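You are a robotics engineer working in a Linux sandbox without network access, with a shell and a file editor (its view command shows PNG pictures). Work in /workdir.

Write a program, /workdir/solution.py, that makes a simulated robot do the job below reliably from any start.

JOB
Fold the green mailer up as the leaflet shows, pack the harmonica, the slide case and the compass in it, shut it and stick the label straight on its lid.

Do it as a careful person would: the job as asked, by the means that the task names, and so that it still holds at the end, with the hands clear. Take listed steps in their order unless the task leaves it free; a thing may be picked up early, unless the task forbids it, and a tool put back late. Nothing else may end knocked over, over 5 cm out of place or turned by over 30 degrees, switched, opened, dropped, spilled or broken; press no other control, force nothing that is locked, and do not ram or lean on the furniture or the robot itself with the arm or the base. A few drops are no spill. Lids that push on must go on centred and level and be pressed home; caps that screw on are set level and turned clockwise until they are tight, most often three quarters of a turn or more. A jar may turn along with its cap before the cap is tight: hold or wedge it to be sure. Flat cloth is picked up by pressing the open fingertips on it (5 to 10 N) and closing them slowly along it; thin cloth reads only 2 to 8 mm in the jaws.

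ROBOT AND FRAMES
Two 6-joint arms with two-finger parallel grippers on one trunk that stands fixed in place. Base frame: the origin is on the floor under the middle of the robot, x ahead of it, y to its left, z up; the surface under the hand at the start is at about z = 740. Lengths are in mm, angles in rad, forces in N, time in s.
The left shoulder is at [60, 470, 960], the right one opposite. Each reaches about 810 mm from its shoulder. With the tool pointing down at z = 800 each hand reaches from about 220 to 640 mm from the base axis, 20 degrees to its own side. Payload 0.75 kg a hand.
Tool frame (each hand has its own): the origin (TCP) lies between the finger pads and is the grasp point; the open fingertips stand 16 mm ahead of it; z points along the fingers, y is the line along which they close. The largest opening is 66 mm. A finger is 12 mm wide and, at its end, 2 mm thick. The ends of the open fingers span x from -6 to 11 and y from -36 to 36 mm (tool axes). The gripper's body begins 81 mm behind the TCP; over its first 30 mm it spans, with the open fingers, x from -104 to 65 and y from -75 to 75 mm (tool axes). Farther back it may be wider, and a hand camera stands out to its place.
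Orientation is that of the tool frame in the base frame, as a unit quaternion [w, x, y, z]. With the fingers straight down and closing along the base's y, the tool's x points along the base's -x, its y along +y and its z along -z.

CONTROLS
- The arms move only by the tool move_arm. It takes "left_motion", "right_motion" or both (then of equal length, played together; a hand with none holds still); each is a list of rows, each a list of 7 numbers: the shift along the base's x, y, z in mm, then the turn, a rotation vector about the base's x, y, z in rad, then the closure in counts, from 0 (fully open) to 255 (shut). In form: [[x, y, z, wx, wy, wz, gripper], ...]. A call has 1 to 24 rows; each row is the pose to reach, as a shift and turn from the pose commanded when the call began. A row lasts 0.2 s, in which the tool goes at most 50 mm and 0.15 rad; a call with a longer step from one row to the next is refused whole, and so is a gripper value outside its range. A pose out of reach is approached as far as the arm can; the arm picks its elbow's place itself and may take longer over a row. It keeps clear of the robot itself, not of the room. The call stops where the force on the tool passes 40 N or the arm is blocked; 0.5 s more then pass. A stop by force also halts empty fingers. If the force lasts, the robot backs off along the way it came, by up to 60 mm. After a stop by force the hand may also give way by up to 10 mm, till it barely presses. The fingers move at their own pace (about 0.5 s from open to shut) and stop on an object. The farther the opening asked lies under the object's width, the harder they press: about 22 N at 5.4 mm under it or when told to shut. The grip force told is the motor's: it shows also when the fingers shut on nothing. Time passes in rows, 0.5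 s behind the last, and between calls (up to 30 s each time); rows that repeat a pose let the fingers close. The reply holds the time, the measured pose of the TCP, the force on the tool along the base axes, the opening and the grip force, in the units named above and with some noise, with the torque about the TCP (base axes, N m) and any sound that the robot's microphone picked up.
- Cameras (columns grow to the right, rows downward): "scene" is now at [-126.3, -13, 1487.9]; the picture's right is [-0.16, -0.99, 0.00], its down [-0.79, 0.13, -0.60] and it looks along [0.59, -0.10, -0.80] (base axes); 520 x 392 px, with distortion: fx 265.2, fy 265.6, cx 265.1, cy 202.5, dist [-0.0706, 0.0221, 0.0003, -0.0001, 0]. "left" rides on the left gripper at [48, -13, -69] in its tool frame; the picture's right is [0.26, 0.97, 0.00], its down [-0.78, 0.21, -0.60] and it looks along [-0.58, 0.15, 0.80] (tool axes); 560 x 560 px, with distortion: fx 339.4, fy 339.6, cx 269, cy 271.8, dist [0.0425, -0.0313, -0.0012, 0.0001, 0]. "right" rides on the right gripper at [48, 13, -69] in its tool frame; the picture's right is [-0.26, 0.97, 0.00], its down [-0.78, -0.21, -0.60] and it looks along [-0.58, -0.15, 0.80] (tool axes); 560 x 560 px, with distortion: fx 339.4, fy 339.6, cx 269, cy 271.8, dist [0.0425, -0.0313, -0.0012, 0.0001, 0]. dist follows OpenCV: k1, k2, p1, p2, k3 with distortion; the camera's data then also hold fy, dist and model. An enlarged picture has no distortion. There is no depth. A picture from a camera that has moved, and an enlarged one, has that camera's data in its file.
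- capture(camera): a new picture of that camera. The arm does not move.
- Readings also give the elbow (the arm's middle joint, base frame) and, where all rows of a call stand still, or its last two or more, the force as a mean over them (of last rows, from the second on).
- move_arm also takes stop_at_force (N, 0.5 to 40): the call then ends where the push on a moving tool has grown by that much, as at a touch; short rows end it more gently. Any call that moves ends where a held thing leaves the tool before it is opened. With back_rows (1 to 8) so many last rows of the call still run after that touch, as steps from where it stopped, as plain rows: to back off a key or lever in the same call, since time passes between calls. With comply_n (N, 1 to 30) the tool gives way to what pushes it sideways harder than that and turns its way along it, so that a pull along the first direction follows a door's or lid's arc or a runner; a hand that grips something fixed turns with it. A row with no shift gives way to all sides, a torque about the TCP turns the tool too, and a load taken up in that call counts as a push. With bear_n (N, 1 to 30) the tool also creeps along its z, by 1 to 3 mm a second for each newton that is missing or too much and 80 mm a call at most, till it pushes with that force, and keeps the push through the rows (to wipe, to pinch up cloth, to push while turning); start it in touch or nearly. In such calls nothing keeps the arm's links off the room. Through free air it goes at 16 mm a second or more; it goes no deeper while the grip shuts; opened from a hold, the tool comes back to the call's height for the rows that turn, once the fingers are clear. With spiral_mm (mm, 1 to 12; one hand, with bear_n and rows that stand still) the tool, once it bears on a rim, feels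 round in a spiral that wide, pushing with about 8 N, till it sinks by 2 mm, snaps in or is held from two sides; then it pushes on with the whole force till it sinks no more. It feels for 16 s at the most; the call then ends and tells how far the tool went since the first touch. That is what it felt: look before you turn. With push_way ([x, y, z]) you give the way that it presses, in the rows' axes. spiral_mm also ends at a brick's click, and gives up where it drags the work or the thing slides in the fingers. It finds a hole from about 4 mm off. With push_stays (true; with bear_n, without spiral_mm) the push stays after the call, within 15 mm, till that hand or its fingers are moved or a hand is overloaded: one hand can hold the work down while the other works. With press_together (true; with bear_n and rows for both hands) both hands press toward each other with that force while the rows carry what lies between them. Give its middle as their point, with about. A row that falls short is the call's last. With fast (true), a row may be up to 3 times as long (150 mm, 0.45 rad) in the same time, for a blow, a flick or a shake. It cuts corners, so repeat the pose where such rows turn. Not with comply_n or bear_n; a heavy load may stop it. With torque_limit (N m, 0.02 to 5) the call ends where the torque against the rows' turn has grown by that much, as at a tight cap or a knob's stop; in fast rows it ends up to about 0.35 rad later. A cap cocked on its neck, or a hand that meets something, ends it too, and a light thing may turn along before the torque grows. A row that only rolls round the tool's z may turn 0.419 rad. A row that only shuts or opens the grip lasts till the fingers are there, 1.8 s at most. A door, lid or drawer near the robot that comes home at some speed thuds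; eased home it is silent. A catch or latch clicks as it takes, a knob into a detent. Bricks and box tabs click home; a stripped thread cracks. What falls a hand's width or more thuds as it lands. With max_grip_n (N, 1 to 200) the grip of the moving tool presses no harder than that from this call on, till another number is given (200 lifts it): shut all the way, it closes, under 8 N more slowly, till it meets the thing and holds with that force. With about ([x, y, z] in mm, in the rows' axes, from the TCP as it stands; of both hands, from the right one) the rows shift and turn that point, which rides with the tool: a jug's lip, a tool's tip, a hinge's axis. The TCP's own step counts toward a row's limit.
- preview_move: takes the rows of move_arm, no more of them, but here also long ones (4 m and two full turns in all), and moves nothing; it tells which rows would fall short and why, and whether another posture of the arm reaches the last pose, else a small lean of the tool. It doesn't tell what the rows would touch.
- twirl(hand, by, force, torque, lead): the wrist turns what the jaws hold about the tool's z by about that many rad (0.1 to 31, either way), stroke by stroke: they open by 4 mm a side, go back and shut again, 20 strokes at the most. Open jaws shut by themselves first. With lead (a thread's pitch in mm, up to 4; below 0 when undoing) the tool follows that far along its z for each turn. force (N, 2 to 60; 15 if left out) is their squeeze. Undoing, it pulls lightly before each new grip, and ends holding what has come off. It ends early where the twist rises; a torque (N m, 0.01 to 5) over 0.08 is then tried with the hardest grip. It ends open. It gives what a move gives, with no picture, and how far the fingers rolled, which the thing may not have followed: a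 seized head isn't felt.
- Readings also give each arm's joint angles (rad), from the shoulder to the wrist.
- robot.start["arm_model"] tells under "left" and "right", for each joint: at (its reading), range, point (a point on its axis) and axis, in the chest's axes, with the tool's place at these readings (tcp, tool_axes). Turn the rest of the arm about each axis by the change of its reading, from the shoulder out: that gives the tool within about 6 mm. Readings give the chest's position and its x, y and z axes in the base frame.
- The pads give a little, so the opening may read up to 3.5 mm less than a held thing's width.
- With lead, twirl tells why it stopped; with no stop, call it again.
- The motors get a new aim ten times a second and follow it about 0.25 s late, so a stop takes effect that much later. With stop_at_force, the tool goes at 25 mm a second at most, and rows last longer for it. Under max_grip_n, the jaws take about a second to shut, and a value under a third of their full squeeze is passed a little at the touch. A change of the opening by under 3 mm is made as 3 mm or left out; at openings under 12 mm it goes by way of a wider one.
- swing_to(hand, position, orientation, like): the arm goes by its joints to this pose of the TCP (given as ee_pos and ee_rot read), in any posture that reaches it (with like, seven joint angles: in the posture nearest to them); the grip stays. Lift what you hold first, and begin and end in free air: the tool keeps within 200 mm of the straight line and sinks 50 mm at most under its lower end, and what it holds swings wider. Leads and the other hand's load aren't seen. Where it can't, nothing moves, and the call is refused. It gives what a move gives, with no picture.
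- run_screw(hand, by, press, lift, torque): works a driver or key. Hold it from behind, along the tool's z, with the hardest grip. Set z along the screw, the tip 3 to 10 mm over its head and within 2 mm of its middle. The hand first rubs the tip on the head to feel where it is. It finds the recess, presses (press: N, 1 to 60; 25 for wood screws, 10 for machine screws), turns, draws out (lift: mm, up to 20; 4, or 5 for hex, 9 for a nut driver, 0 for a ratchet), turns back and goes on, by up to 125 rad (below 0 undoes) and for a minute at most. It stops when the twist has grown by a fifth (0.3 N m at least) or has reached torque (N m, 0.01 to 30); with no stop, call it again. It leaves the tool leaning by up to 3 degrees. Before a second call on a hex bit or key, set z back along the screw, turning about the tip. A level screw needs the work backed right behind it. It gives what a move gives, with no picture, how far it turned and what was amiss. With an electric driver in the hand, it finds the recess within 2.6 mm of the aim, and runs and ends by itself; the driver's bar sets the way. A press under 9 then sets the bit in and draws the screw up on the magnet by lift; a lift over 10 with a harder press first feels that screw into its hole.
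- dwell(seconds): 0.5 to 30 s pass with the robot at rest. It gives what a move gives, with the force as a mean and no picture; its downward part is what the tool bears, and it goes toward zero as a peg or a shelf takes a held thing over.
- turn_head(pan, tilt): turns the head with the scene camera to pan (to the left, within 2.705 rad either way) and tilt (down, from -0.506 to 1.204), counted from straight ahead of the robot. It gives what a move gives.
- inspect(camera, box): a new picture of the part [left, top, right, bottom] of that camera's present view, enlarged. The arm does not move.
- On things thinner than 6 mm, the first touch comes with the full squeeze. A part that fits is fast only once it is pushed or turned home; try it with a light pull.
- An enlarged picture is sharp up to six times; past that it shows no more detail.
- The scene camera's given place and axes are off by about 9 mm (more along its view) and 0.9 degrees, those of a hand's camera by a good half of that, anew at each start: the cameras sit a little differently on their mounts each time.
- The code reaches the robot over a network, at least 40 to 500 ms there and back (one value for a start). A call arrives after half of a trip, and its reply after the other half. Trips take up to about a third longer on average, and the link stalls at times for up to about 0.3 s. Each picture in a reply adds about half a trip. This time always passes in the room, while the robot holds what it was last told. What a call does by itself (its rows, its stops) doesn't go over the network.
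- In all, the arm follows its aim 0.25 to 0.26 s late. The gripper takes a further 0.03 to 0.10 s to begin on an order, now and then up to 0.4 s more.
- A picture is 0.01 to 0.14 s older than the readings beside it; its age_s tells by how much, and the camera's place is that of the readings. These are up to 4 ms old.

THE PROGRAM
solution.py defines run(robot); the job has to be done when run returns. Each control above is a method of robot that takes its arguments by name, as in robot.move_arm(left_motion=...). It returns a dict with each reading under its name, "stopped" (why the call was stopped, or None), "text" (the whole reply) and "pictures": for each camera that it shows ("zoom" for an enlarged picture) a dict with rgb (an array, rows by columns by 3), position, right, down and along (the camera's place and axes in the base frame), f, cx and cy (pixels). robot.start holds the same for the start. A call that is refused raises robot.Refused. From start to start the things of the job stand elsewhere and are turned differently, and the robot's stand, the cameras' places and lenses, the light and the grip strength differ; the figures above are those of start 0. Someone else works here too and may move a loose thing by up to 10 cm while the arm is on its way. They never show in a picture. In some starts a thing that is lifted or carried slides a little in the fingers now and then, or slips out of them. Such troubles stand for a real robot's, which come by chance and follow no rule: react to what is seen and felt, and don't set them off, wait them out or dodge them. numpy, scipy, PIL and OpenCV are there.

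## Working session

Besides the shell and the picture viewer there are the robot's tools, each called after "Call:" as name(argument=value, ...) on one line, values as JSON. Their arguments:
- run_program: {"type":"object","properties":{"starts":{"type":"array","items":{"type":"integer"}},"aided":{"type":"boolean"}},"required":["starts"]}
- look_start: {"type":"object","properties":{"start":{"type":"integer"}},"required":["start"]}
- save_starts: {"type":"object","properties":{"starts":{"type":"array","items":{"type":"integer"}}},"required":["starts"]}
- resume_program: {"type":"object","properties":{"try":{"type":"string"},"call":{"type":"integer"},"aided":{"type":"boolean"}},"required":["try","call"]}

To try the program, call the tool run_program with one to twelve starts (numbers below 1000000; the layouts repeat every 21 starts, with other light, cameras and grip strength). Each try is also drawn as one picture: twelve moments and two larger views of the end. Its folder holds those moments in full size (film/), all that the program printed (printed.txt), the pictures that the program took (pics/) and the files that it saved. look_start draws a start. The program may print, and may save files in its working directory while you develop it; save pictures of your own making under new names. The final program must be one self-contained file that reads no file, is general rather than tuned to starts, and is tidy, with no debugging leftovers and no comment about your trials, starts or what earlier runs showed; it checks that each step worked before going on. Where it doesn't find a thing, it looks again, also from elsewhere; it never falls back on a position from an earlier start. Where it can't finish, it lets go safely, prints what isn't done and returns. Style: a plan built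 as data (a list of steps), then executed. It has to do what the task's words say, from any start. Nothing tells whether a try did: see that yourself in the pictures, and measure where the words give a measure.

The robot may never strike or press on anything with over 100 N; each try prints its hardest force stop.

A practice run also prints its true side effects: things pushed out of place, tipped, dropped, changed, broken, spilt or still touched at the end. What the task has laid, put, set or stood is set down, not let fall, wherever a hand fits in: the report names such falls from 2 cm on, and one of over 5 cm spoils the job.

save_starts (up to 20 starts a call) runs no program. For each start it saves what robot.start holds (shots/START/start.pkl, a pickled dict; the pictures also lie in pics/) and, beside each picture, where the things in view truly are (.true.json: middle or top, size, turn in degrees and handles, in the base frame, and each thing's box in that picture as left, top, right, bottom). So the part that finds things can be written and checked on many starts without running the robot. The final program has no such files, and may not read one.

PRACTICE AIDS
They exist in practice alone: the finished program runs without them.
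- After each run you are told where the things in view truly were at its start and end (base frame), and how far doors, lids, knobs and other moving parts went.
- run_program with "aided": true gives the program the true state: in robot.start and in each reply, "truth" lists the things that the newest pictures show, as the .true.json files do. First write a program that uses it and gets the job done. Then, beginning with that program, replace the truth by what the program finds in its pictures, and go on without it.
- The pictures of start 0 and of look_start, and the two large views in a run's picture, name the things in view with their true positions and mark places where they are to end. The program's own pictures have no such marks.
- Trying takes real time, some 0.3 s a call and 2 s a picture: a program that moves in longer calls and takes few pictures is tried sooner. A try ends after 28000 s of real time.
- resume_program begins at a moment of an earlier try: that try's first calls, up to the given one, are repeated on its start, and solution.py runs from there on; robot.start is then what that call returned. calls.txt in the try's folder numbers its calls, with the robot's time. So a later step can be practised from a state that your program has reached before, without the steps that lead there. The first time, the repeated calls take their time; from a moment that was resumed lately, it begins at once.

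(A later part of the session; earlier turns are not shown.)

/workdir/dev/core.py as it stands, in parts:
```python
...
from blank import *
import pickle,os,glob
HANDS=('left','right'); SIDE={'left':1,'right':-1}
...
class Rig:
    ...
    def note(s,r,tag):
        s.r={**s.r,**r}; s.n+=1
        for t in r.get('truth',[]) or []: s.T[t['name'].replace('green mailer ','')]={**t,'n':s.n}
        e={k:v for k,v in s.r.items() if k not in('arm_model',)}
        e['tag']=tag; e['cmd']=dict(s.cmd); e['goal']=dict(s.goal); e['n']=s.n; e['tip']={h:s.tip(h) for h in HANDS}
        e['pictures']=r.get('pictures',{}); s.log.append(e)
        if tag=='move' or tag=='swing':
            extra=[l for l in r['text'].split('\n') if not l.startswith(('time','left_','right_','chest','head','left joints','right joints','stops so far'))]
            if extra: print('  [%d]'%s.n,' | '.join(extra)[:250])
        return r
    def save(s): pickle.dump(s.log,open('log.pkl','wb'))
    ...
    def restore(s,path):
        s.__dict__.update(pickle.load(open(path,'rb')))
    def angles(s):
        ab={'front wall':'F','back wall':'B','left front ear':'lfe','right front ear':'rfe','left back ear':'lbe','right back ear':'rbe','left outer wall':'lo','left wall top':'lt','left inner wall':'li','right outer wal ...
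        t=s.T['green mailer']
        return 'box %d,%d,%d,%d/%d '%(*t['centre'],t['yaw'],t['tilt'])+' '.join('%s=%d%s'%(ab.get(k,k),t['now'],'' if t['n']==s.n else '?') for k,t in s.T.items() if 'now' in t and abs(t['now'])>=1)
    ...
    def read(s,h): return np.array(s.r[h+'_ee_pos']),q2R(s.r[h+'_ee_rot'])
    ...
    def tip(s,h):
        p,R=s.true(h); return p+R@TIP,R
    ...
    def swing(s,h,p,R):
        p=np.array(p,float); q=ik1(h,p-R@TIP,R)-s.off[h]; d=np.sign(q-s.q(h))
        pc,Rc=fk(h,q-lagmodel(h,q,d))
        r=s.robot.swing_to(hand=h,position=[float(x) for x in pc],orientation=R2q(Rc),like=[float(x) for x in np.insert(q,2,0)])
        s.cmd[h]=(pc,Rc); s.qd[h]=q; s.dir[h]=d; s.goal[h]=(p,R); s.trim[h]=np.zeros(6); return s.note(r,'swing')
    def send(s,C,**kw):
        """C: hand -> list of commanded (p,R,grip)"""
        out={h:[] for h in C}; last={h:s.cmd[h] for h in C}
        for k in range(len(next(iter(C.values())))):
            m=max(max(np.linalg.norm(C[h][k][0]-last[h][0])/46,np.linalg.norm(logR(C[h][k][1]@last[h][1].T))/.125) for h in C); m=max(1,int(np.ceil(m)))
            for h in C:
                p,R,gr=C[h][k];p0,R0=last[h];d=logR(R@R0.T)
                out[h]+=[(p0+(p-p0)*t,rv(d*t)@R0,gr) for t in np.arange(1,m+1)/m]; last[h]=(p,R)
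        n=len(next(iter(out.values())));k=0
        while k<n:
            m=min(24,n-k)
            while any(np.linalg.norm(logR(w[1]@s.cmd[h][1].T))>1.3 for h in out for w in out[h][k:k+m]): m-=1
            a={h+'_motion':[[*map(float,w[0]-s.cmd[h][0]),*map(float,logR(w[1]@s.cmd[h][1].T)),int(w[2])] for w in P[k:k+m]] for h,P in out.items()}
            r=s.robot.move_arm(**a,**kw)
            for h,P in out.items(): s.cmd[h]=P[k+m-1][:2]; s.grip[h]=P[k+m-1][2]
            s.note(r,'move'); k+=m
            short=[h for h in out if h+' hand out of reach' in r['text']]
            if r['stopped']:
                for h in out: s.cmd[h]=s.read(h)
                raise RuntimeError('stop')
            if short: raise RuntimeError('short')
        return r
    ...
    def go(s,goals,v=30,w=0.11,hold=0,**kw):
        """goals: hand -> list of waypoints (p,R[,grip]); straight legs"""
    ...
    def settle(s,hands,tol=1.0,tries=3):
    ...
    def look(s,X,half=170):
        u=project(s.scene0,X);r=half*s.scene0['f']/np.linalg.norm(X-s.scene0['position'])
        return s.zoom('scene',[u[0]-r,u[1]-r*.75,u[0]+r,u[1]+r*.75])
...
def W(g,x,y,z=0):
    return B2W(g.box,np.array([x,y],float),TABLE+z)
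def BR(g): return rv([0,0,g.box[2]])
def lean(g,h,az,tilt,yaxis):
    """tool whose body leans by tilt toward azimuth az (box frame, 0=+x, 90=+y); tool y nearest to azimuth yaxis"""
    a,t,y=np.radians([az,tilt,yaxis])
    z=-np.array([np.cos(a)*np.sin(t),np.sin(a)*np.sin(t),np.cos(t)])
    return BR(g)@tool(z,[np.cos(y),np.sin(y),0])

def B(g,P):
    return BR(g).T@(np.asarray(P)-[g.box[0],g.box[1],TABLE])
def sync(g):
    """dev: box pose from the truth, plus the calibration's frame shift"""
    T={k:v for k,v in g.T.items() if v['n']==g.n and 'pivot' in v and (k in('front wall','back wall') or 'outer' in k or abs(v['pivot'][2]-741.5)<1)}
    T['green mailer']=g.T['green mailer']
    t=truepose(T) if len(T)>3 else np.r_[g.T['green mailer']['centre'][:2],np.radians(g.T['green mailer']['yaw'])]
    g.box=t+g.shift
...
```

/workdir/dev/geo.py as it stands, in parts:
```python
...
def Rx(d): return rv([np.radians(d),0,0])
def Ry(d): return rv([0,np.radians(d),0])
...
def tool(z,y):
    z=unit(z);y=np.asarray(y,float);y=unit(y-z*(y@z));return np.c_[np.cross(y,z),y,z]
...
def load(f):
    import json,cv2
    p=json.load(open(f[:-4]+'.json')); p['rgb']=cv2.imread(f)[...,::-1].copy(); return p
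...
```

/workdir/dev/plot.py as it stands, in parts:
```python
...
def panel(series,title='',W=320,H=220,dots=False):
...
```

View /workdir/pics/a.png

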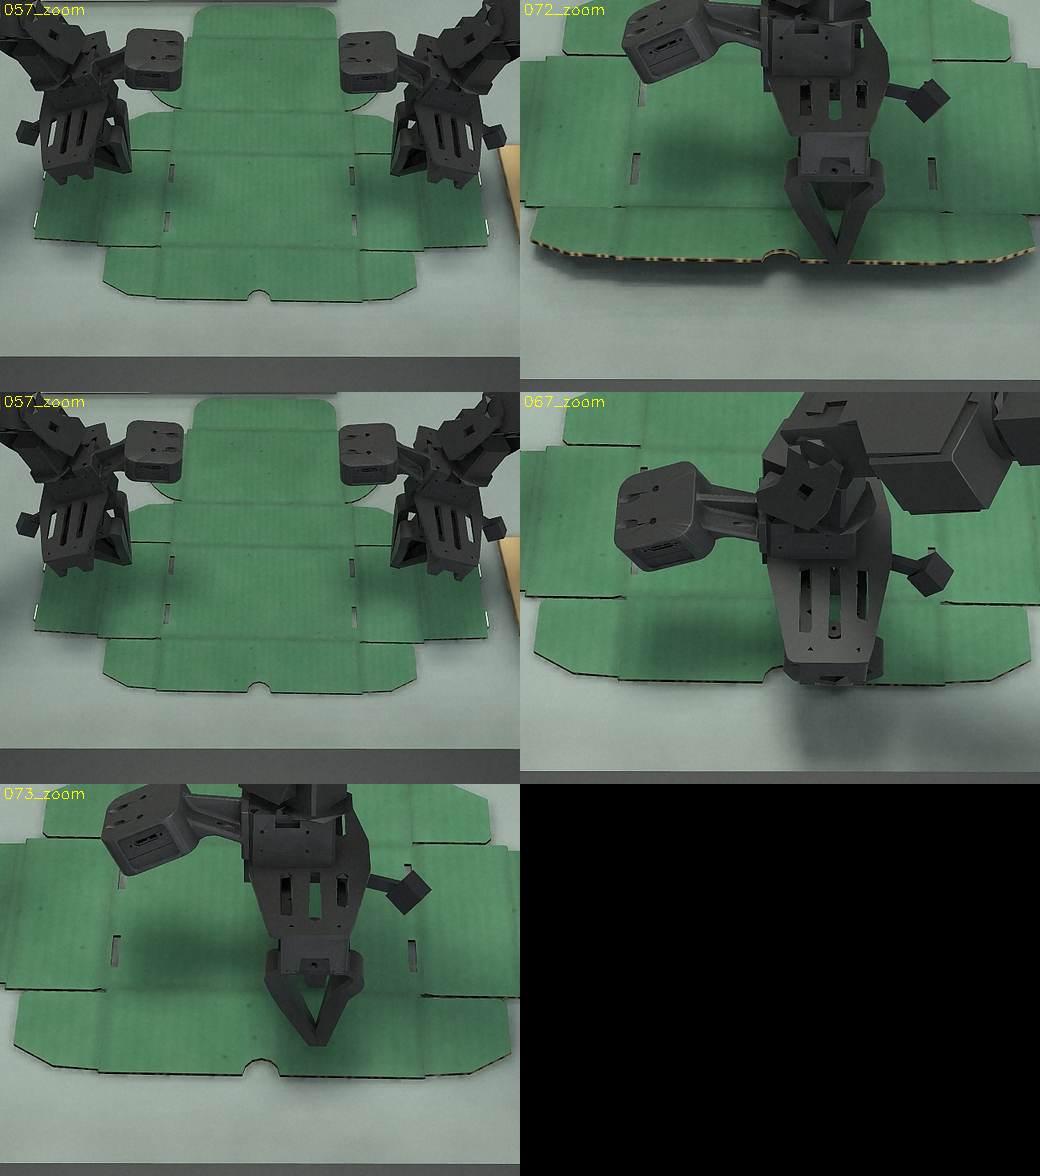

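```bash
cd /workdir
python3 - <<'E'
s=open('dev/core.py').read()
s=s.replace("""        e['pictures']=r.get('pictures',{}); s.log.append(e)""","""        e['pictures']={k:{a:b for a,b in v.items() if a!='rgb'} for k,v in r.get('pictures',{}).items()}; s.log.append(e)
        e['state']=copy.deepcopy({k:v for k,v in s.__dict__.items() if k not in('robot','log','r')})""")
s=s.replace("import pickle,os,glob","import pickle,os,glob,copy")
s=s.replace("""    def angles(s):""","""    def resume(s,run,n):
        e=[e for e in pickle.load(open('/workdir/runs/%s/log.pkl'%run,'rb')) if e['n']==n][-1]
        s.__dict__.update(e['state']); s.r={**{k:v for k,v in e.items() if k!='state'},**s.robot.start}; s.log=[]
    def angles(s):""")
s=s.replace("""            if short: raise RuntimeError('short')""","""            for h in short: s.cmd[h]=s.read(h)
            if short and 'short by 0.' not in r['text']: raise RuntimeError('short')""")
open('dev/core.py','w').write(s)
E
cat > solution.py <<'E'
import sys; sys.path.insert(0,'/workdir/dev')
from core import *
def run(robot):
    g=Rig(robot); g.restore('/workdir/runs/013_start11/state_drag.pkl'); sync(g)
    def rp(tag):
        p,R=g.tip(h); w=g.r[h+'_width']/2
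        print(g.n,tag,g.T['front wall']['now'],g.T['green mailer']['centre'][:2],g.T['green mailer']['tilt'],'w',2*w,g.r[h+'_grasp_force'],B(g,p+R@[0,w,0])[1:],B(g,p-R@[0,w,0])[1:],g.r[h+'_ft_force'][2])
    try:
        g.go({'left':(W(g,-200,0,120),g.goal['left'][1]),'right':(W(g,130,0,90),g.goal['right'][1])})
        h='right'; X=45
        def P(y,z,tilt,w,grip=None,F=0):
            R=lean(g,h,90,tilt,-90); return (W(g,X,y,z)+R@[0,w/2,0],R,grip if grip is not None else int(255*(1-w/66)),[0,0,-F])
        g.go({h:[P(-52,50,-2.5,66),P(-52,9,-2.5,66)]}); g.settle([h])
        g.go({h:[P(-52,4,-2.5,66),P(-52,4,-2.5,66,0,20)]},v=2.5)
        g.go({h:P(-52,4,-2.5,63,55,20)},hold=4,max_grip_n=11); rp('nip')
        g.go({h:P(-52,4,32,61,55,20)},w=.06); rp('t32')
        g.go({h:P(-52,4,14,61,55,8)},w=.06); rp('t14')
        g.go({h:P(-52,4,14,61,0,8)},hold=1); rp('open'); sync(g)
        g.go({h:P(-51,4,-2,66,0,12)},w=.06); rp('back')
        for w,t in ((56,0),(50,0),(40,0),(25,0),(10,0),(4,0),(4,10),(4,20),(4,28)):
            g.go({h:P(-51,4,t,w,None,15)},w=.06,v=3); rp('w%d t%d'%(w,t))
        g.look(W(g,0,-50),160)
        g.go({h:P(-51,4,5,4,None,5)},w=.06); rp('ret')
        g.go({h:P(-41,8,0,30)},v=5); rp('open')
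        g.go({h:P(-41,90,0,30)}); rp('off')
        g.note(robot.dwell(seconds=20),'dwell'); rp('wait')
    finally: g.save()
E
```

```text
(no output)
```

Call:
resume_program(try="runs/013_start11", call=42, aided=true)

```text
start 11: the program ran to its end; ended at 134 s after 25 calls; force stops 0; side effects: none; picture: runs/018_start11/film.png
truly, at the start (base frame, mm): green mailer middle [356.0, -4.0, 741.0], turned -90.0 degrees; harmonica middle [379.0, -297.0, 757.0], turned 5.0 degrees; green mailer inside top [360.0, -4.0, 743.0], turned -90.0 degrees; slide case middle [365.0, -468.0, 756.0], turned 6.0 degrees; compass middle [402.0, -382.0, 756.0], turned -18.0 degrees; label middle [367.0, 372.0, 815.0], turned -97.0 degrees; green mailer front wall middle [271.0, -4.0, 741.0], turned to 0.0 degrees (shut 90.0, open 0.0); green mailer left front ear middle [272.0, 116.0, 741.0], turned to -0.0 degrees (shut 90.0, open 0.0); green mailer left outer wall middle [357.0, 123.0, 741.0], turned to -0.0 degrees (shut 90.0, open 0.0); green mailer right front ear middle [271.0, -123.0, 741.0], turned to -0.0 degrees (shut 90.0, open 0.0); green mailer back wall middle [442.0, -5.0, 741.0], turned to -0.0 degrees (shut 90.0, open 0.0); green mailer right outer wall middle [355.0, -132.0, 741.0], turned to -0.0 degrees (shut 90.0, open 0.0); green mailer left wall top middle [357.0, 156.0, 741.0], turned to 0.0 degrees (shut 90.0, open 0.0); green mailer left back ear middle [441.0, 115.0, 741.0], turned to 0.0 degrees (shut 90.0, open 0.0); green mailer right wall top middle [355.0, -164.0, 741.0], turned to 0.0 degrees (shut 90.0, open 0.0); green mailer left inner wall middle [357.0, 187.0, 741.0], turned to 0.0 degrees (shut 90.0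, open 0.0)
truly, at the end (base frame, mm): green mailer middle [431.0, 1.0, 742.0], turned -90.0 degrees; harmonica middle [379.0, -297.0, 757.0], turned 5.0 degrees; green mailer inside top [435.0, 1.0, 743.0], turned -90.0 degrees; slide case middle [365.0, -468.0, 756.0], turned 6.0 degrees; compass middle [402.0, -382.0, 756.0], turned -18.0 degrees; label middle [367.0, 372.0, 815.0], turned -97.0 degrees; green mailer front wall middle [347.0, 1.0, 751.0], turned to 18.9 degrees (shut 90.0, open 0.0); green mailer right front ear middle [348.0, -119.0, 750.0], turned to -0.1 degrees (shut 90.0, open 0.0); green mailer left inner wall middle [430.0, 193.0, 743.0], turned to -0.1 degrees (shut 90.0, open 0.0); green mailer left wall top middle [430.0, 161.0, 742.0], turned to -0.0 degrees (shut 90.0, open 0.0); green mailer left front ear middle [348.0, 121.0, 750.0], turned to -0.1 degrees (shut 90.0, open 0.0); green mailer left outer wall middle [430.0, 129.0, 742.0], turned to 0.7 degrees (shut 90.0, open 0.0); green mailer right outer wall middle [431.0, -126.0, 742.0], turned to 0.6 degrees (shut 90.0, open 0.0); green mailer right wall top middle [431.0, -159.0, 742.0], turned to -0.0 degrees (shut 90.0, open 0.0); label feeder middle [412.0, 366.0, 777.0], turned -97.0 degrees; green mailer left back ear middle [514.0, 121.0, 742.0], turned to -0.0 degrees (shut 90.0, open 0.0)
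truly, parts that move: green mailer front wall turns from 90 (shut) to 0 (open) degrees: 0 at the start, 0 to 42.8 on the way, 18.9 at the end; green mailer left front ear turns from 90 (shut) to 0 (open) degrees: -0 at the start, -0.1 to -0 on the way, -0.1 at the end; green mailer left outer wall turns from 90 (shut) to 0 (open) degrees: -0 at the start, -0 to 0.7 on the way, 0.7 at the end; green mailer right front ear turns from 90 (shut) to 0 (open) degrees: -0 at the start, -0.1 to -0 on the way, -0.1 at the end; green mailer back wall turns from 90 (shut) to 0 (open) degrees: -0 at the start, -0 to -0 on the way, -0 at the end; green mailer right outer wall turns from 90 (shut) to 0 (open) degrees: -0 at the start, -0 to 0.6 on the way, 0.6 at the end; green mailer left wall top turns from 90 (shut) to 0 (open) degrees: 0 at the start, 0 to 0.2 on the way, -0 at the end; green mailer left back ear turns from 90 (shut) to 0 (open) degrees: 0 at the start, 0 to 0 on the way, -0 at the end
49 nip 0.2 [392.0, -4.0] 0 w 59.4 9.4 [-114.4    0.9] [-55.    3.3] 25.7
50 t32 34.1 [392.0, -4.0] 0 w 54.5 7.5 [-103.8   33.2] [-57.6   4.3] 22.6
51 t14 12.7 [394.0, -4.0] 0 w 51.0 0.0 [-108.3   16.9] [-58.8   4.5] 3.2
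52 open 12.5 [396.0, -4.0] 0 w 65.6 0.1 [-116.3   19.5] [-52.6   3.7] 2.7
53 back 12.5 [396.0, -4.0] 0 w 65.3 0.0 [-121.5    1.3] [-56.2   3.2] 9.3
54 w56 t0 12.5 [397.0, -3.0] 0 w 57.2 0.0 [-113.3    3.3] [-56.1   3. ] 21.3
55 w50 t0 13.3 [398.0, -2.0] 0 w 54.8 7.4 [-109.9    3.6] [-55.1   3.1] 20.7
56 w40 t0 14.3 [402.0, -1.0] 0 w 53.2 9.7 [-105.8    4.2] [-52.6   3.6] 22.1
57 w25 t0 15.1 [408.0, 1.0] 0 w 51.6 9.5 [-99.    4.8] [-47.4   4.2] 22.5
58 w10 t0 15.6 [415.0, 3.0] 0 w 50.5 9.5 [-92.2   5.1] [-41.7   4.3] 21.1
59 w4 t0 15.7 [419.0, 3.0] 0 w 49.7 9.9 [-87.9   4.9] [-38.3   4.5] 21.9
60 w4 t10 25.3 [419.0, 3.0] 0 w 49.7 9.7 [-86.5  13.9] [-37.6   5.2] 23.4
61 w4 t20 35.0 [419.0, 4.0] 0 w 49.7 10.0 [-83.3  22.6] [-36.5   5.9] 24.9
62 w4 t28 42.6 [419.0, 4.0] 0 w 49.7 9.9 [-79.9  29.5] [-35.8   6.6] 29.3
64 ret 21.9 [426.0, 3.0] 0 w 45.6 8.0 [-80.1  10.9] [-34.7   6.9] 4.3
65 open 22.8 [431.0, 2.0] 0 w 32.9 4.5 [-73.2  12. ] [-40.3  12.1] 0.0
66 off 18.9 [431.0, 1.0] 0 w 31.1 0.1 [-71.4  91.8] [-40.3  92. ] -3.2
67 wait 18.9 [431.0, 1.0] 0 w 31.1 0.0 [-69.7  99.2] [-38.6  99.6] -1.2
```

```bash
cd /workdir && cat > solution.py <<'E'
import sys; sys.path.insert(0,'/workdir/dev')
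from core import *
def run(robot):
    g=Rig(robot); g.resume('018_start11',67); sync(g)
    def rp(tag):
        p,R=g.tip(h)
        print(g.n,tag,g.T['front wall']['now'],g.T['green mailer']['centre'][:2],g.T['green mailer']['yaw'],g.T['green mailer']['tilt'],B(g,p)[1:],B(g,g.goal[h][0])[1:],(BR(g).T@g.r[h+'_ft_force'])[1:])
    try:
        h='right'; X=30; R=lean(g,h,-90,35,-90)
        def arc(th,r,fr=0,ft=0):
            t=np.radians(th); e=np.array([0,-np.cos(t),np.sin(t)]); n=np.array([0,np.sin(t),np.cos(t)])
            p=np.array([X,-56.5,1.4])+r*e-n*4
            return (W(g,*p),R,255,BR(g)@(-fr*e+ft*n))
        g.swing(h,W(g,X,-125,80),R)
        Rl=lean(g,'left',170,42,80)
        g.swing('left',W(g,-5,10,50),Rl)
        g.go({'left':[(W(g,-5,10,12),Rl,255)]})
        g.go({'left':[(W(g,-5,10,7),Rl),(W(g,-5,10,7),Rl,255,[0,0,-22])]},v=3); sync(g)
        g.go({h:[(W(g,X,-125,8),R,255),(W(g,X,-117,8),R)]},v=15); rp('in')
        g.go({h:[arc(17,55,2),arc(25,54,3,2),arc(35,54,3,3),arc(45,52,2,4)]},v=4); rp('45')
        for top in (60,90,110,130):
            cur=g.T['front wall']['now']
            g.go({h:[arc(t,50,0,5) for t in np.r_[np.arange(cur,top,10),top]]},v=5); rp('to %d'%top)
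            if top==90:
                g.note(robot.dwell(seconds=15),'dwell'); rp('held')
            g.go({h:[arc(t,50,0,0) for t in np.arange(top,top*.5-15,-10)]},v=6); rp('rel')
        g.note(robot.dwell(seconds=25),'dwell'); rp('wait')
    finally: g.save()
E
```

```text
(no output)
```

Call:
resume_program(try="runs/018_start11", call=67, aided=true)

```text
start 11: the program crashed; ended at 144 s after 5 calls; force stops 0; side effects: ml box is still touched; picture: runs/019_start11/film.png
truly, at the start (base frame, mm): green mailer middle [356.0, -4.0, 741.0], turned -90.0 degrees; harmonica middle [379.0, -297.0, 757.0], turned 5.0 degrees; green mailer inside top [360.0, -4.0, 743.0], turned -90.0 degrees; slide case middle [365.0, -468.0, 756.0], turned 6.0 degrees; compass middle [402.0, -382.0, 756.0], turned -18.0 degrees; label middle [367.0, 372.0, 815.0], turned -97.0 degrees; green mailer front wall middle [271.0, -4.0, 741.0], turned to 0.0 degrees (shut 90.0, open 0.0); green mailer left front ear middle [272.0, 116.0, 741.0], turned to -0.0 degrees (shut 90.0, open 0.0); green mailer left outer wall middle [357.0, 123.0, 741.0], turned to -0.0 degrees (shut 90.0, open 0.0); green mailer right front ear middle [271.0, -123.0, 741.0], turned to -0.0 degrees (shut 90.0, open 0.0); green mailer back wall middle [442.0, -5.0, 741.0], turned to -0.0 degrees (shut 90.0, open 0.0); green mailer right outer wall middle [355.0, -132.0, 741.0], turned to -0.0 degrees (shut 90.0, open 0.0); green mailer left wall top middle [357.0, 156.0, 741.0], turned to 0.0 degrees (shut 90.0, open 0.0); green mailer left back ear middle [441.0, 115.0, 741.0], turned to 0.0 degrees (shut 90.0, open 0.0); green mailer right wall top middle [355.0, -164.0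, 741.0], turned to 0.0 degrees (shut 90.0, open 0.0); green mailer left inner wall middle [357.0, 187.0, 741.0], turned to 0.0 degrees (shut 90.0, open 0.0)
truly, at the end (base frame, mm): green mailer middle [431.0, 1.0, 741.0], turned -90.0 degrees; harmonica middle [379.0, -297.0, 757.0], turned 5.0 degrees; green mailer inside top [435.0, 1.0, 743.0], turned -90.0 degrees; slide case middle [365.0, -468.0, 756.0], turned 6.0 degrees; label middle [367.0, 372.0, 815.0], turned -97.0 degrees; green mailer front wall middle [347.0, 1.0, 751.0], turned to 18.9 degrees (shut 90.0, open 0.0); green mailer back wall middle [516.0, 1.0, 742.0], turned to 0.3 degrees (shut 90.0, open 0.0); green mailer right front ear middle [348.0, -119.0, 750.0], turned to -0.1 degrees (shut 90.0, open 0.0); green mailer left outer wall middle [430.0, 129.0, 742.0], turned to 0.7 degrees (shut 90.0, open 0.0); green mailer left back ear middle [515.0, 121.0, 742.0], turned to -0.0 degrees (shut 90.0, open 0.0); green mailer left front ear middle [348.0, 121.0, 750.0], turned to -0.1 degrees (shut 90.0, open 0.0); green mailer right outer wall middle [431.0, -126.0, 742.0], turned to 0.6 degrees (shut 90.0, open 0.0); green mailer left wall top middle [430.0, 161.0, 742.0], turned to -0.0 degrees (shut 90.0, open 0.0); green mailer right back ear middle [515.0, -119.0, 742.0], turned to 0.4 degrees (shut 90.0, open 0.0); green mailer lid middle [600.0, 2.0, 742.0], turned to -0.4 degrees (shut 90.0, open 0.0); green mailer right wall top middle [431.0, -159.0, 742.0], turned to -0.0 degrees (shut 90.0, open 0.0)
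truly, parts that move: green mailer front wall turns from 90 (shut) to 0 (open) degrees: 0 at the start, 0 to 42.8 on the way, 18.9 at the end; green mailer left front ear turns from 90 (shut) to 0 (open) degrees: -0 at the start, -0.1 to -0 on the way, -0.1 at the end; green mailer left outer wall turns from 90 (shut) to 0 (open) degrees: -0 at the start, -0 to 0.7 on the way, 0.7 at the end; green mailer right front ear turns from 90 (shut) to 0 (open) degrees: -0 at the start, -0.1 to -0 on the way, -0.1 at the end; green mailer back wall turns from 90 (shut) to 0 (open) degrees: -0 at the start, -0 to 0.3 on the way, 0.3 at the end; green mailer right outer wall turns from 90 (shut) to 0 (open) degrees: -0 at the start, -0 to 0.6 on the way, 0.6 at the end; green mailer left wall top turns from 90 (shut) to 0 (open) degrees: 0 at the start, 0 to 0.2 on the way, -0 at the end; green mailer left back ear turns from 90 (shut) to 0 (open) degrees: 0 at the start, 0 to 0 on the way, -0 at the end
  [72] right hand out of reach, approached as far as the arm can: row 3 (row 3: the arm would meet the robot's body; short by 10.0 mm and 0.0 rad)
Traceback (most recent call last):
  File "solution.py", line 19, in run
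    g.go({h:[(W(g,X,-125,8),R,255),(W(g,X,-117,8),R)]},v=15); rp('in')
    ~~~~^^^^^^^^^^^^^^^^^^^^^^^^^^^^^^^^^^^^^^^^^^^^^^^^^^^^
  File "/workdir/dev/core.py", line 120, in go
    return s.follow(P,**kw)
           ~~~~~~~~^^^^^^^^
  File "/workdir/dev/core.py", line 107, in follow
    return s.send(C,**kw)
           ~~~~~~^^^^^^^^
  File "/workdir/dev/core.py", line 92, in send
    if short and 'short by 0.' not in r['text']: raise RuntimeError('short')
                                                 ^^^^^^^^^^^^^^^^^^^^^^^^^^^
RuntimeError: short
```

```bash
cd /workdir && cat > solution.py <<'E'
import sys; sys.path.insert(0,'/workdir/dev')
from core import *
def run(robot):
    g=Rig(robot); g.resume('018_start11',67); sync(g)
    def rp(tag):
        p,R=g.tip(h)
        print(g.n,tag,g.T['front wall']['now'],g.T['green mailer']['centre'][:2],g.T['green mailer']['yaw'],g.T['green mailer']['tilt'],B(g,p+R@a)[1:],B(g,g.goal[h][0]+R@a)[1:],(BR(g).T@g.r[h+'_ft_force'])[1:])
    try:
        h='right'; X=45; R=BR(g)@Ry(25)@Rx(12)@tool([0,0,-1],[0,-1,0]); a=np.array([0,33,0])
        def P(y,z,F=(0,0,0)): return (W(g,X,y,z)-R@a,R,0,BR(g)@F)
        def arc(th,r,fr=0,ft=0):
            t=np.radians(th); e=np.array([0,-np.cos(t),np.sin(t)]); n=np.array([0,np.sin(t),np.cos(t)])
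            p=np.array([X,-56.5,1.4])+r*e-n*3
            return P(p[1],p[2],-fr*e+ft*n)
        g.swing(h,P(-118,80)[0],R)
        Rl=lean(g,'left',180,45,90)
        g.swing('left',W(g,-15,15,50),Rl)
        g.go({'left':[(W(g,-15,15,12),Rl,255)]})
        g.go({'left':[(W(g,-15,15,7),Rl),(W(g,-15,15,7),Rl,255,[0,0,-22])]},v=3); sync(g)
        g.go({h:[P(-118,70),P(-118,8),P(-113,8)]},v=15); rp('in')
        g.go({h:[arc(13,55,3),arc(20,55,5,2),arc(30,55,5,3),arc(45,54,3,4)]},v=4); rp('45')
        for top in (60,90,110,130):
            cur=g.T['front wall']['now']
            g.go({h:[arc(t,50,0,5) for t in np.r_[np.arange(cur,top,10),top]]},v=5); rp('to %d'%top)
            if top==90:
                g.note(robot.dwell(seconds=15),'dwell'); rp('held')
            g.go({h:[arc(t,52,0,0) for t in np.arange(top,top*.5-10,-10)]},v=6); rp('rel')
        g.note(robot.dwell(seconds=25),'dwell'); rp('wait')
    finally: g.save()
E
```

```text
(no output)
```

Call:
resume_program(try="runs/018_start11", call=67, aided=true)

```text
start 11: the program ran to its end; ended at 216 s after 16 calls; force stops 0; side effects: ml box is still touched; picture: runs/020_start11/film.png
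truly, at the start (base frame, mm): green mailer middle [356.0, -4.0, 741.0], turned -90.0 degrees; harmonica middle [379.0, -297.0, 757.0], turned 5.0 degrees; green mailer inside top [360.0, -4.0, 743.0], turned -90.0 degrees; slide case middle [365.0, -468.0, 756.0], turned 6.0 degrees; compass middle [402.0, -382.0, 756.0], turned -18.0 degrees; label middle [367.0, 372.0, 815.0], turned -97.0 degrees; green mailer front wall middle [271.0, -4.0, 741.0], turned to 0.0 degrees (shut 90.0, open 0.0); green mailer left front ear middle [272.0, 116.0, 741.0], turned to -0.0 degrees (shut 90.0, open 0.0); green mailer left outer wall middle [357.0, 123.0, 741.0], turned to -0.0 degrees (shut 90.0, open 0.0); green mailer right front ear middle [271.0, -123.0, 741.0], turned to -0.0 degrees (shut 90.0, open 0.0); green mailer back wall middle [442.0, -5.0, 741.0], turned to -0.0 degrees (shut 90.0, open 0.0); green mailer right outer wall middle [355.0, -132.0, 741.0], turned to -0.0 degrees (shut 90.0, open 0.0); green mailer left wall top middle [357.0, 156.0, 741.0], turned to 0.0 degrees (shut 90.0, open 0.0); green mailer left back ear middle [441.0, 115.0, 741.0], turned to 0.0 degrees (shut 90.0, open 0.0); green mailer right wall top middle [355.0, -164.0, 741.0], turned to 0.0 degrees (shut 90.0, open 0.0); green mailer left inner wall middle [357.0, 187.0, 741.0], turned to 0.0 degrees (shut 90.0, open 0.0)
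truly, at the end (base frame, mm): green mailer middle [430.0, 2.0, 741.0], turned -90.0 degrees; harmonica middle [379.0, -297.0, 757.0], turned 5.0 degrees; green mailer inside top [434.0, 2.0, 743.0], turned -90.0 degrees; slide case middle [365.0, -468.0, 756.0], turned 6.0 degrees; compass middle [402.0, -382.0, 756.0], turned -18.0 degrees; label middle [367.0, 372.0, 815.0], turned -97.0 degrees; green mailer front wall middle [363.0, 2.0, 768.0], turned to 69.1 degrees (shut 90.0, open 0.0); green mailer back wall middle [516.0, 2.0, 742.0], turned to 0.2 degrees (shut 90.0, open 0.0); green mailer right front ear middle [364.0, -118.0, 767.0], turned to -0.1 degrees (shut 90.0, open 0.0); green mailer left outer wall middle [429.0, 129.0, 742.0], turned to 0.2 degrees (shut 90.0, open 0.0); green mailer right outer wall middle [431.0, -126.0, 742.0], turned to 0.2 degrees (shut 90.0, open 0.0); green mailer left back ear middle [514.0, 122.0, 742.0], turned to -0.0 degrees (shut 90.0, open 0.0); green mailer left front ear middle [363.0, 121.0, 767.0], turned to -0.1 degrees (shut 90.0, open 0.0); green mailer left wall top middle [429.0, 162.0, 742.0], turned to -0.0 degrees (shut 90.0, open 0.0); green mailer right wall top middle [431.0, -158.0, 742.0], turned to -0.0 degrees (shut 90.0, open 0.0); green mailer lid middle [600.0, 3.0, 742.0], turned to -0.3 degrees (shut 90.0, open 0.0)
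truly, parts that move: green mailer front wall turns from 90 (shut) to 0 (open) degrees: 0 at the start, 0 to 132.1 on the way, 69.1 at the end; green mailer left front ear turns from 90 (shut) to 0 (open) degrees: -0 at the start, -0.1 to -0 on the way, -0.1 at the end; green mailer left outer wall turns from 90 (shut) to 0 (open) degrees: -0 at the start, -0 to 0.7 on the way, 0.2 at the end; green mailer right front ear turns from 90 (shut) to 0 (open) degrees: -0 at the start, -0.1 to -0 on the way, -0.1 at the end; green mailer back wall turns from 90 (shut) to 0 (open) degrees: -0 at the start, -0 to 0.3 on the way, 0.2 at the end; green mailer right outer wall turns from 90 (shut) to 0 (open) degrees: -0 at the start, -0 to 0.6 on the way, 0.2 at the end; green mailer left wall top turns from 90 (shut) to 0 (open) degrees: 0 at the start, 0 to 0 on the way, -0 at the end; green mailer left back ear turns from 90 (shut) to 0 (open) degrees: 0 at the start, 0 to 0 on the way, -0 at the end
72 in 18.9 [431.0, 1.0] -90.0 0 [-115.9    7.4] [-113.    8.] [-3.6  2.1]
73 45 47.9 [431.0, 1.0] -90.0 0 [-94.   34.3] [-96.8  37.5] [-4.3 -6.5]
74 to 60 65.2 [431.0, 1.0] -90.0 0 [-79.3  43.9] [-84.  43.] [-6.6 -3.2]
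75 rel 33.1 [431.0, 1.0] -90.0 0 [-103.8   23.3] [-103.1   24.9] [0.1 2.3]
76 to 90 90.7 [431.0, 1.0] -90.0 0 [-57.   51.7] [-59.5  51.3] [-9.5  0. ]
77 held 94.9 [430.0, 1.0] -90.0 0 [-53.2  52.1] [-59.4  51.3] [-4.9  0.7]
78 rel 54.9 [430.0, 2.0] -90.0 0 [-99.6  32. ] [-98.3  32.5] [1.5 2.7]
79 to 110 113.1 [430.0, 2.0] -90.0 0 [-38.1  49.4] [-42.2  49.4] [-9.  2.]
80 rel 60.2 [430.0, 2.0] -90.0 0 [-92.   37.3] [-92.3  39.5] [ 2.2 -0.3]
81 to 130 132.1 [430.0, 2.0] -90.0 0 [-24.6  40.7] [-26.6  41.7] [-7.1  4.3]
82 rel 69.1 [430.0, 2.0] -90.0 0 [-85.   44.7] [-85.1  44.9] [ 5.2 -3.6]
83 wait 69.1 [430.0, 2.0] -90.0 0 [-86.   48.5] [-85.1  44.8] [ 2.1 -1.4]
```

```bash
cd /workdir && cat > solution.py <<'E'
import sys; sys.path.insert(0,'/workdir/dev')
from core import *
def run(robot):
    g=Rig(robot); g.resume('020_start11',83)
    def rp(tag):
        p,R=g.tip(h)
        print(g.n,tag,g.r['time'],g.T['front wall']['now'],g.T['green mailer']['centre'][:2],g.T['green mailer']['yaw'],g.T['green mailer']['tilt'],B(g,p+R@a)[1:],B(g,g.goal[h][0]+R@a)[1:],(BR(g).T@g.r[h+'_ft_force'])[1:])
    try:
        h='right'; X=45; R=BR(g)@Ry(25)@Rx(12)@tool([0,0,-1],[0,-1,0]); a=np.array([0,33,0])
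        def P(y,z,F=(0,0,0)): return (W(g,X,y,z)-R@a,R,0,BR(g)@F)
        def arc(th,r,fr=0,ft=0):
            t=np.radians(th); e=np.array([0,-np.cos(t),np.sin(t)]); n=np.array([0,np.sin(t),np.cos(t)])
            p=np.array([X,-56.5,1.4])+r*e-n*3
            return P(p[1],p[2],-fr*e+ft*n)
        for top,wait in ((130,0),(130,10),(130,30),(130,60),(150,0),(170,0)):
            cur=g.T['front wall']['now']
            g.go({h:[arc(t,50,0,5) for t in np.r_[np.arange(cur,top,10),top]]},v=8); rp('to %d'%top)
            for k in range(0,wait,30): g.note(robot.dwell(seconds=min(30,wait)),'dwell'); rp('held')
            g.go({h:[arc(t,52,0,0) for t in np.arange(top,cur-10,-10)]},v=8); rp('rel')
    finally: g.save()
E
```

```text
(no output)
```

Call:
resume_program(try="runs/020_start11", call=83, aided=true)

```text
start 11: the program ran to its end; ended at 366 s after 16 calls; force stops 0; side effects: ml box is still touched; picture: runs/021_start11/film.png
truly, at the start (base frame, mm): green mailer middle [356.0, -4.0, 741.0], turned -90.0 degrees; harmonica middle [379.0, -297.0, 757.0], turned 5.0 degrees; green mailer inside top [360.0, -4.0, 743.0], turned -90.0 degrees; slide case middle [365.0, -468.0, 756.0], turned 6.0 degrees; compass middle [402.0, -382.0, 756.0], turned -18.0 degrees; label middle [367.0, 372.0, 815.0], turned -97.0 degrees; green mailer front wall middle [271.0, -4.0, 741.0], turned to 0.0 degrees (shut 90.0, open 0.0); green mailer left front ear middle [272.0, 116.0, 741.0], turned to -0.0 degrees (shut 90.0, open 0.0); green mailer left outer wall middle [357.0, 123.0, 741.0], turned to -0.0 degrees (shut 90.0, open 0.0); green mailer right front ear middle [271.0, -123.0, 741.0], turned to -0.0 degrees (shut 90.0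, open 0.0); green mailer back wall middle [442.0, -5.0, 741.0], turned to -0.0 degrees (shut 90.0, open 0.0); green mailer right outer wall middle [355.0, -132.0, 741.0], turned to -0.0 degrees (shut 90.0, open 0.0); green mailer left wall top middle [357.0, 156.0, 741.0], turned to 0.0 degrees (shut 90.0, open 0.0); green mailer left back ear middle [441.0, 115.0, 741.0], turned to 0.0 degrees (shut 90.0, open 0.0); green mailer right wall top middle [355.0, -164.0, 741.0], turned to 0.0 degrees (shut 90.0, open 0.0); green mailer left inner wall middle [357.0, 187.0, 741.0], turned to 0.0 degrees (shut 90.0, open 0.0)
truly, at the end (base frame, mm): green mailer middle [432.0, 4.0, 741.0], turned -88.0 degrees; harmonica middle [379.0, -297.0, 757.0], turned 5.0 degrees; green mailer inside top [436.0, 5.0, 743.0], turned -88.0 degrees; slide case middle [365.0, -468.0, 756.0], turned 6.0 degrees; compass middle [402.0, -382.0, 756.0], turned -18.0 degrees; label middle [367.0, 372.0, 815.0], turned -97.0 degrees; green mailer front wall middle [373.0, 2.0, 770.0], turned to 84.5 degrees (shut 90.0, open 0.0); green mailer back wall middle [518.0, 8.0, 742.0], turned to 0.1 degrees (shut 90.0, open 0.0); green mailer right front ear middle [375.0, -118.0, 769.0], turned to -7.2 degrees (shut 90.0, open 0.0); green mailer left outer wall middle [427.0, 132.0, 742.0], turned to 0.1 degrees (shut 90.0, open 0.0); green mailer right outer wall middle [438.0, -123.0, 742.0], turned to 0.2 degrees (shut 90.0, open 0.0); green mailer left back ear middle [511.0, 128.0, 742.0], turned to 0.1 degrees (shut 90.0, open 0.0); green mailer left front ear middle [365.0, 121.0, 769.0], turned to -7.2 degrees (shut 90.0, open 0.0); green mailer right wall top middle [439.0, -155.0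, 742.0], turned to -0.0 degrees (shut 90.0, open 0.0); green mailer left wall top middle [426.0, 164.0, 742.0], turned to -0.0 degrees (shut 90.0, open 0.0); green mailer lid middle [602.0, 12.0, 742.0], turned to -0.1 degrees (shut 90.0, open 0.0)
truly, parts that move: green mailer front wall turns from 90 (shut) to 0 (open) degrees: 0 at the start, 0 to 144 on the way, 84.5 at the end; green mailer left front ear turns from 90 (shut) to 0 (open) degrees: -0 at the start, -20 to -0 on the way, -7.2 at the end; green mailer left outer wall turns from 90 (shut) to 0 (open) degrees: -0 at the start, -0 to 0.7 on the way, 0.1 at the end; green mailer right front ear turns from 90 (shut) to 0 (open) degrees: -0 at the start, -20 to -0 on the way, -7.2 at the end; green mailer back wall turns from 90 (shut) to 0 (open) degrees: -0 at the start, -0 to 0.3 on the way, 0.1 at the end; green mailer right outer wall turns from 90 (shut) to 0 (open) degrees: -0 at the start, -0 to 0.6 on the way, 0.2 at the end; green mailer left wall top turns from 90 (shut) to 0 (open) degrees: 0 at the start, 0 to 0 on the way, -0 at the end; green mailer left back ear turns from 90 (shut) to 0 (open) degrees: 0 at the start, 0 to 0.1 on the way, 0.1 at the end
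84 to 130 219.7 132.3 [430.0, 2.0] -90.0 0 [-23.2  42.7] [-26.6  41.8] [-7.5  3.7]
85 rel 223.8 73.1 [430.0, 2.0] -90.0 0 [-84.   44.7] [-85.1  45. ] [ 5.5 -3.2]
86 to 130 227.3 132.9 [430.0, 2.0] -90.0 0 [-23.6  41.2] [-26.7  41.8] [-7.6  2.8]
87 held 238.2 134.6 [430.0, 2.0] -90.0 0 [-22.3  40.2] [-26.7  41.9] [-5.7  2.7]
88 rel 241.8 79.8 [430.0, 2.0] -90.0 0 [-76.6  48.1] [-77.1  49.3] [ 5.  -2.4]
89 to 130 245.3 134.3 [430.0, 2.0] -90.0 0 [-22.4  40.6] [-26.7  41.8] [-8.1  4.1]
90 held 276.1 136.2 [430.0, 2.0] -90.0 0 [-21.2  39.5] [-26.7  41.9] [-3.6  4.5]
91 rel 279.8 81.0 [430.0, 2.0] -90.0 0 [-77.7  47.2] [-77.1  49.2] [ 4.6 -3.4]
92 to 130 282.9 132.2 [430.0, 2.0] -90.0 0 [-23.9  41.9] [-26.6  41.7] [-7.7  3.5]
93 held 313.7 134.9 [430.0, 3.0] -89.0 0 [-22.   40.2] [-26.6  41.7] [-3.3  3.1]
94 held 344.5 135.3 [430.0, 3.0] -89.0 0 [-21.9  40. ] [-26.6  41.7] [-2.8  3. ]
95 rel 347.8 81.0 [430.0, 3.0] -89.0 0 [-69.   50.2] [-68.5  52. ] [ 5.3 -4.1]
96 to 150 351.7 142.1 [431.0, 4.0] -89.0 0 [-14.7  35.4] [-14.7  28.9] [-17.9  20.8]
97 rel 355.9 82.8 [431.0, 4.0] -88.0 0 [-67.4  50.5] [-68.5  52. ] [ 4.8 -3.1]
98 to 170 360.6 144.0 [432.0, 4.0] -88.0 0 [-14.5  33.1] [-7.8 13.1] [-19.2  27. ]
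99 rel 365.4 84.5 [432.0, 4.0] -88.0 0 [-68.2  51.3] [-68.5  52. ] [ 5.3 -2.8]
```

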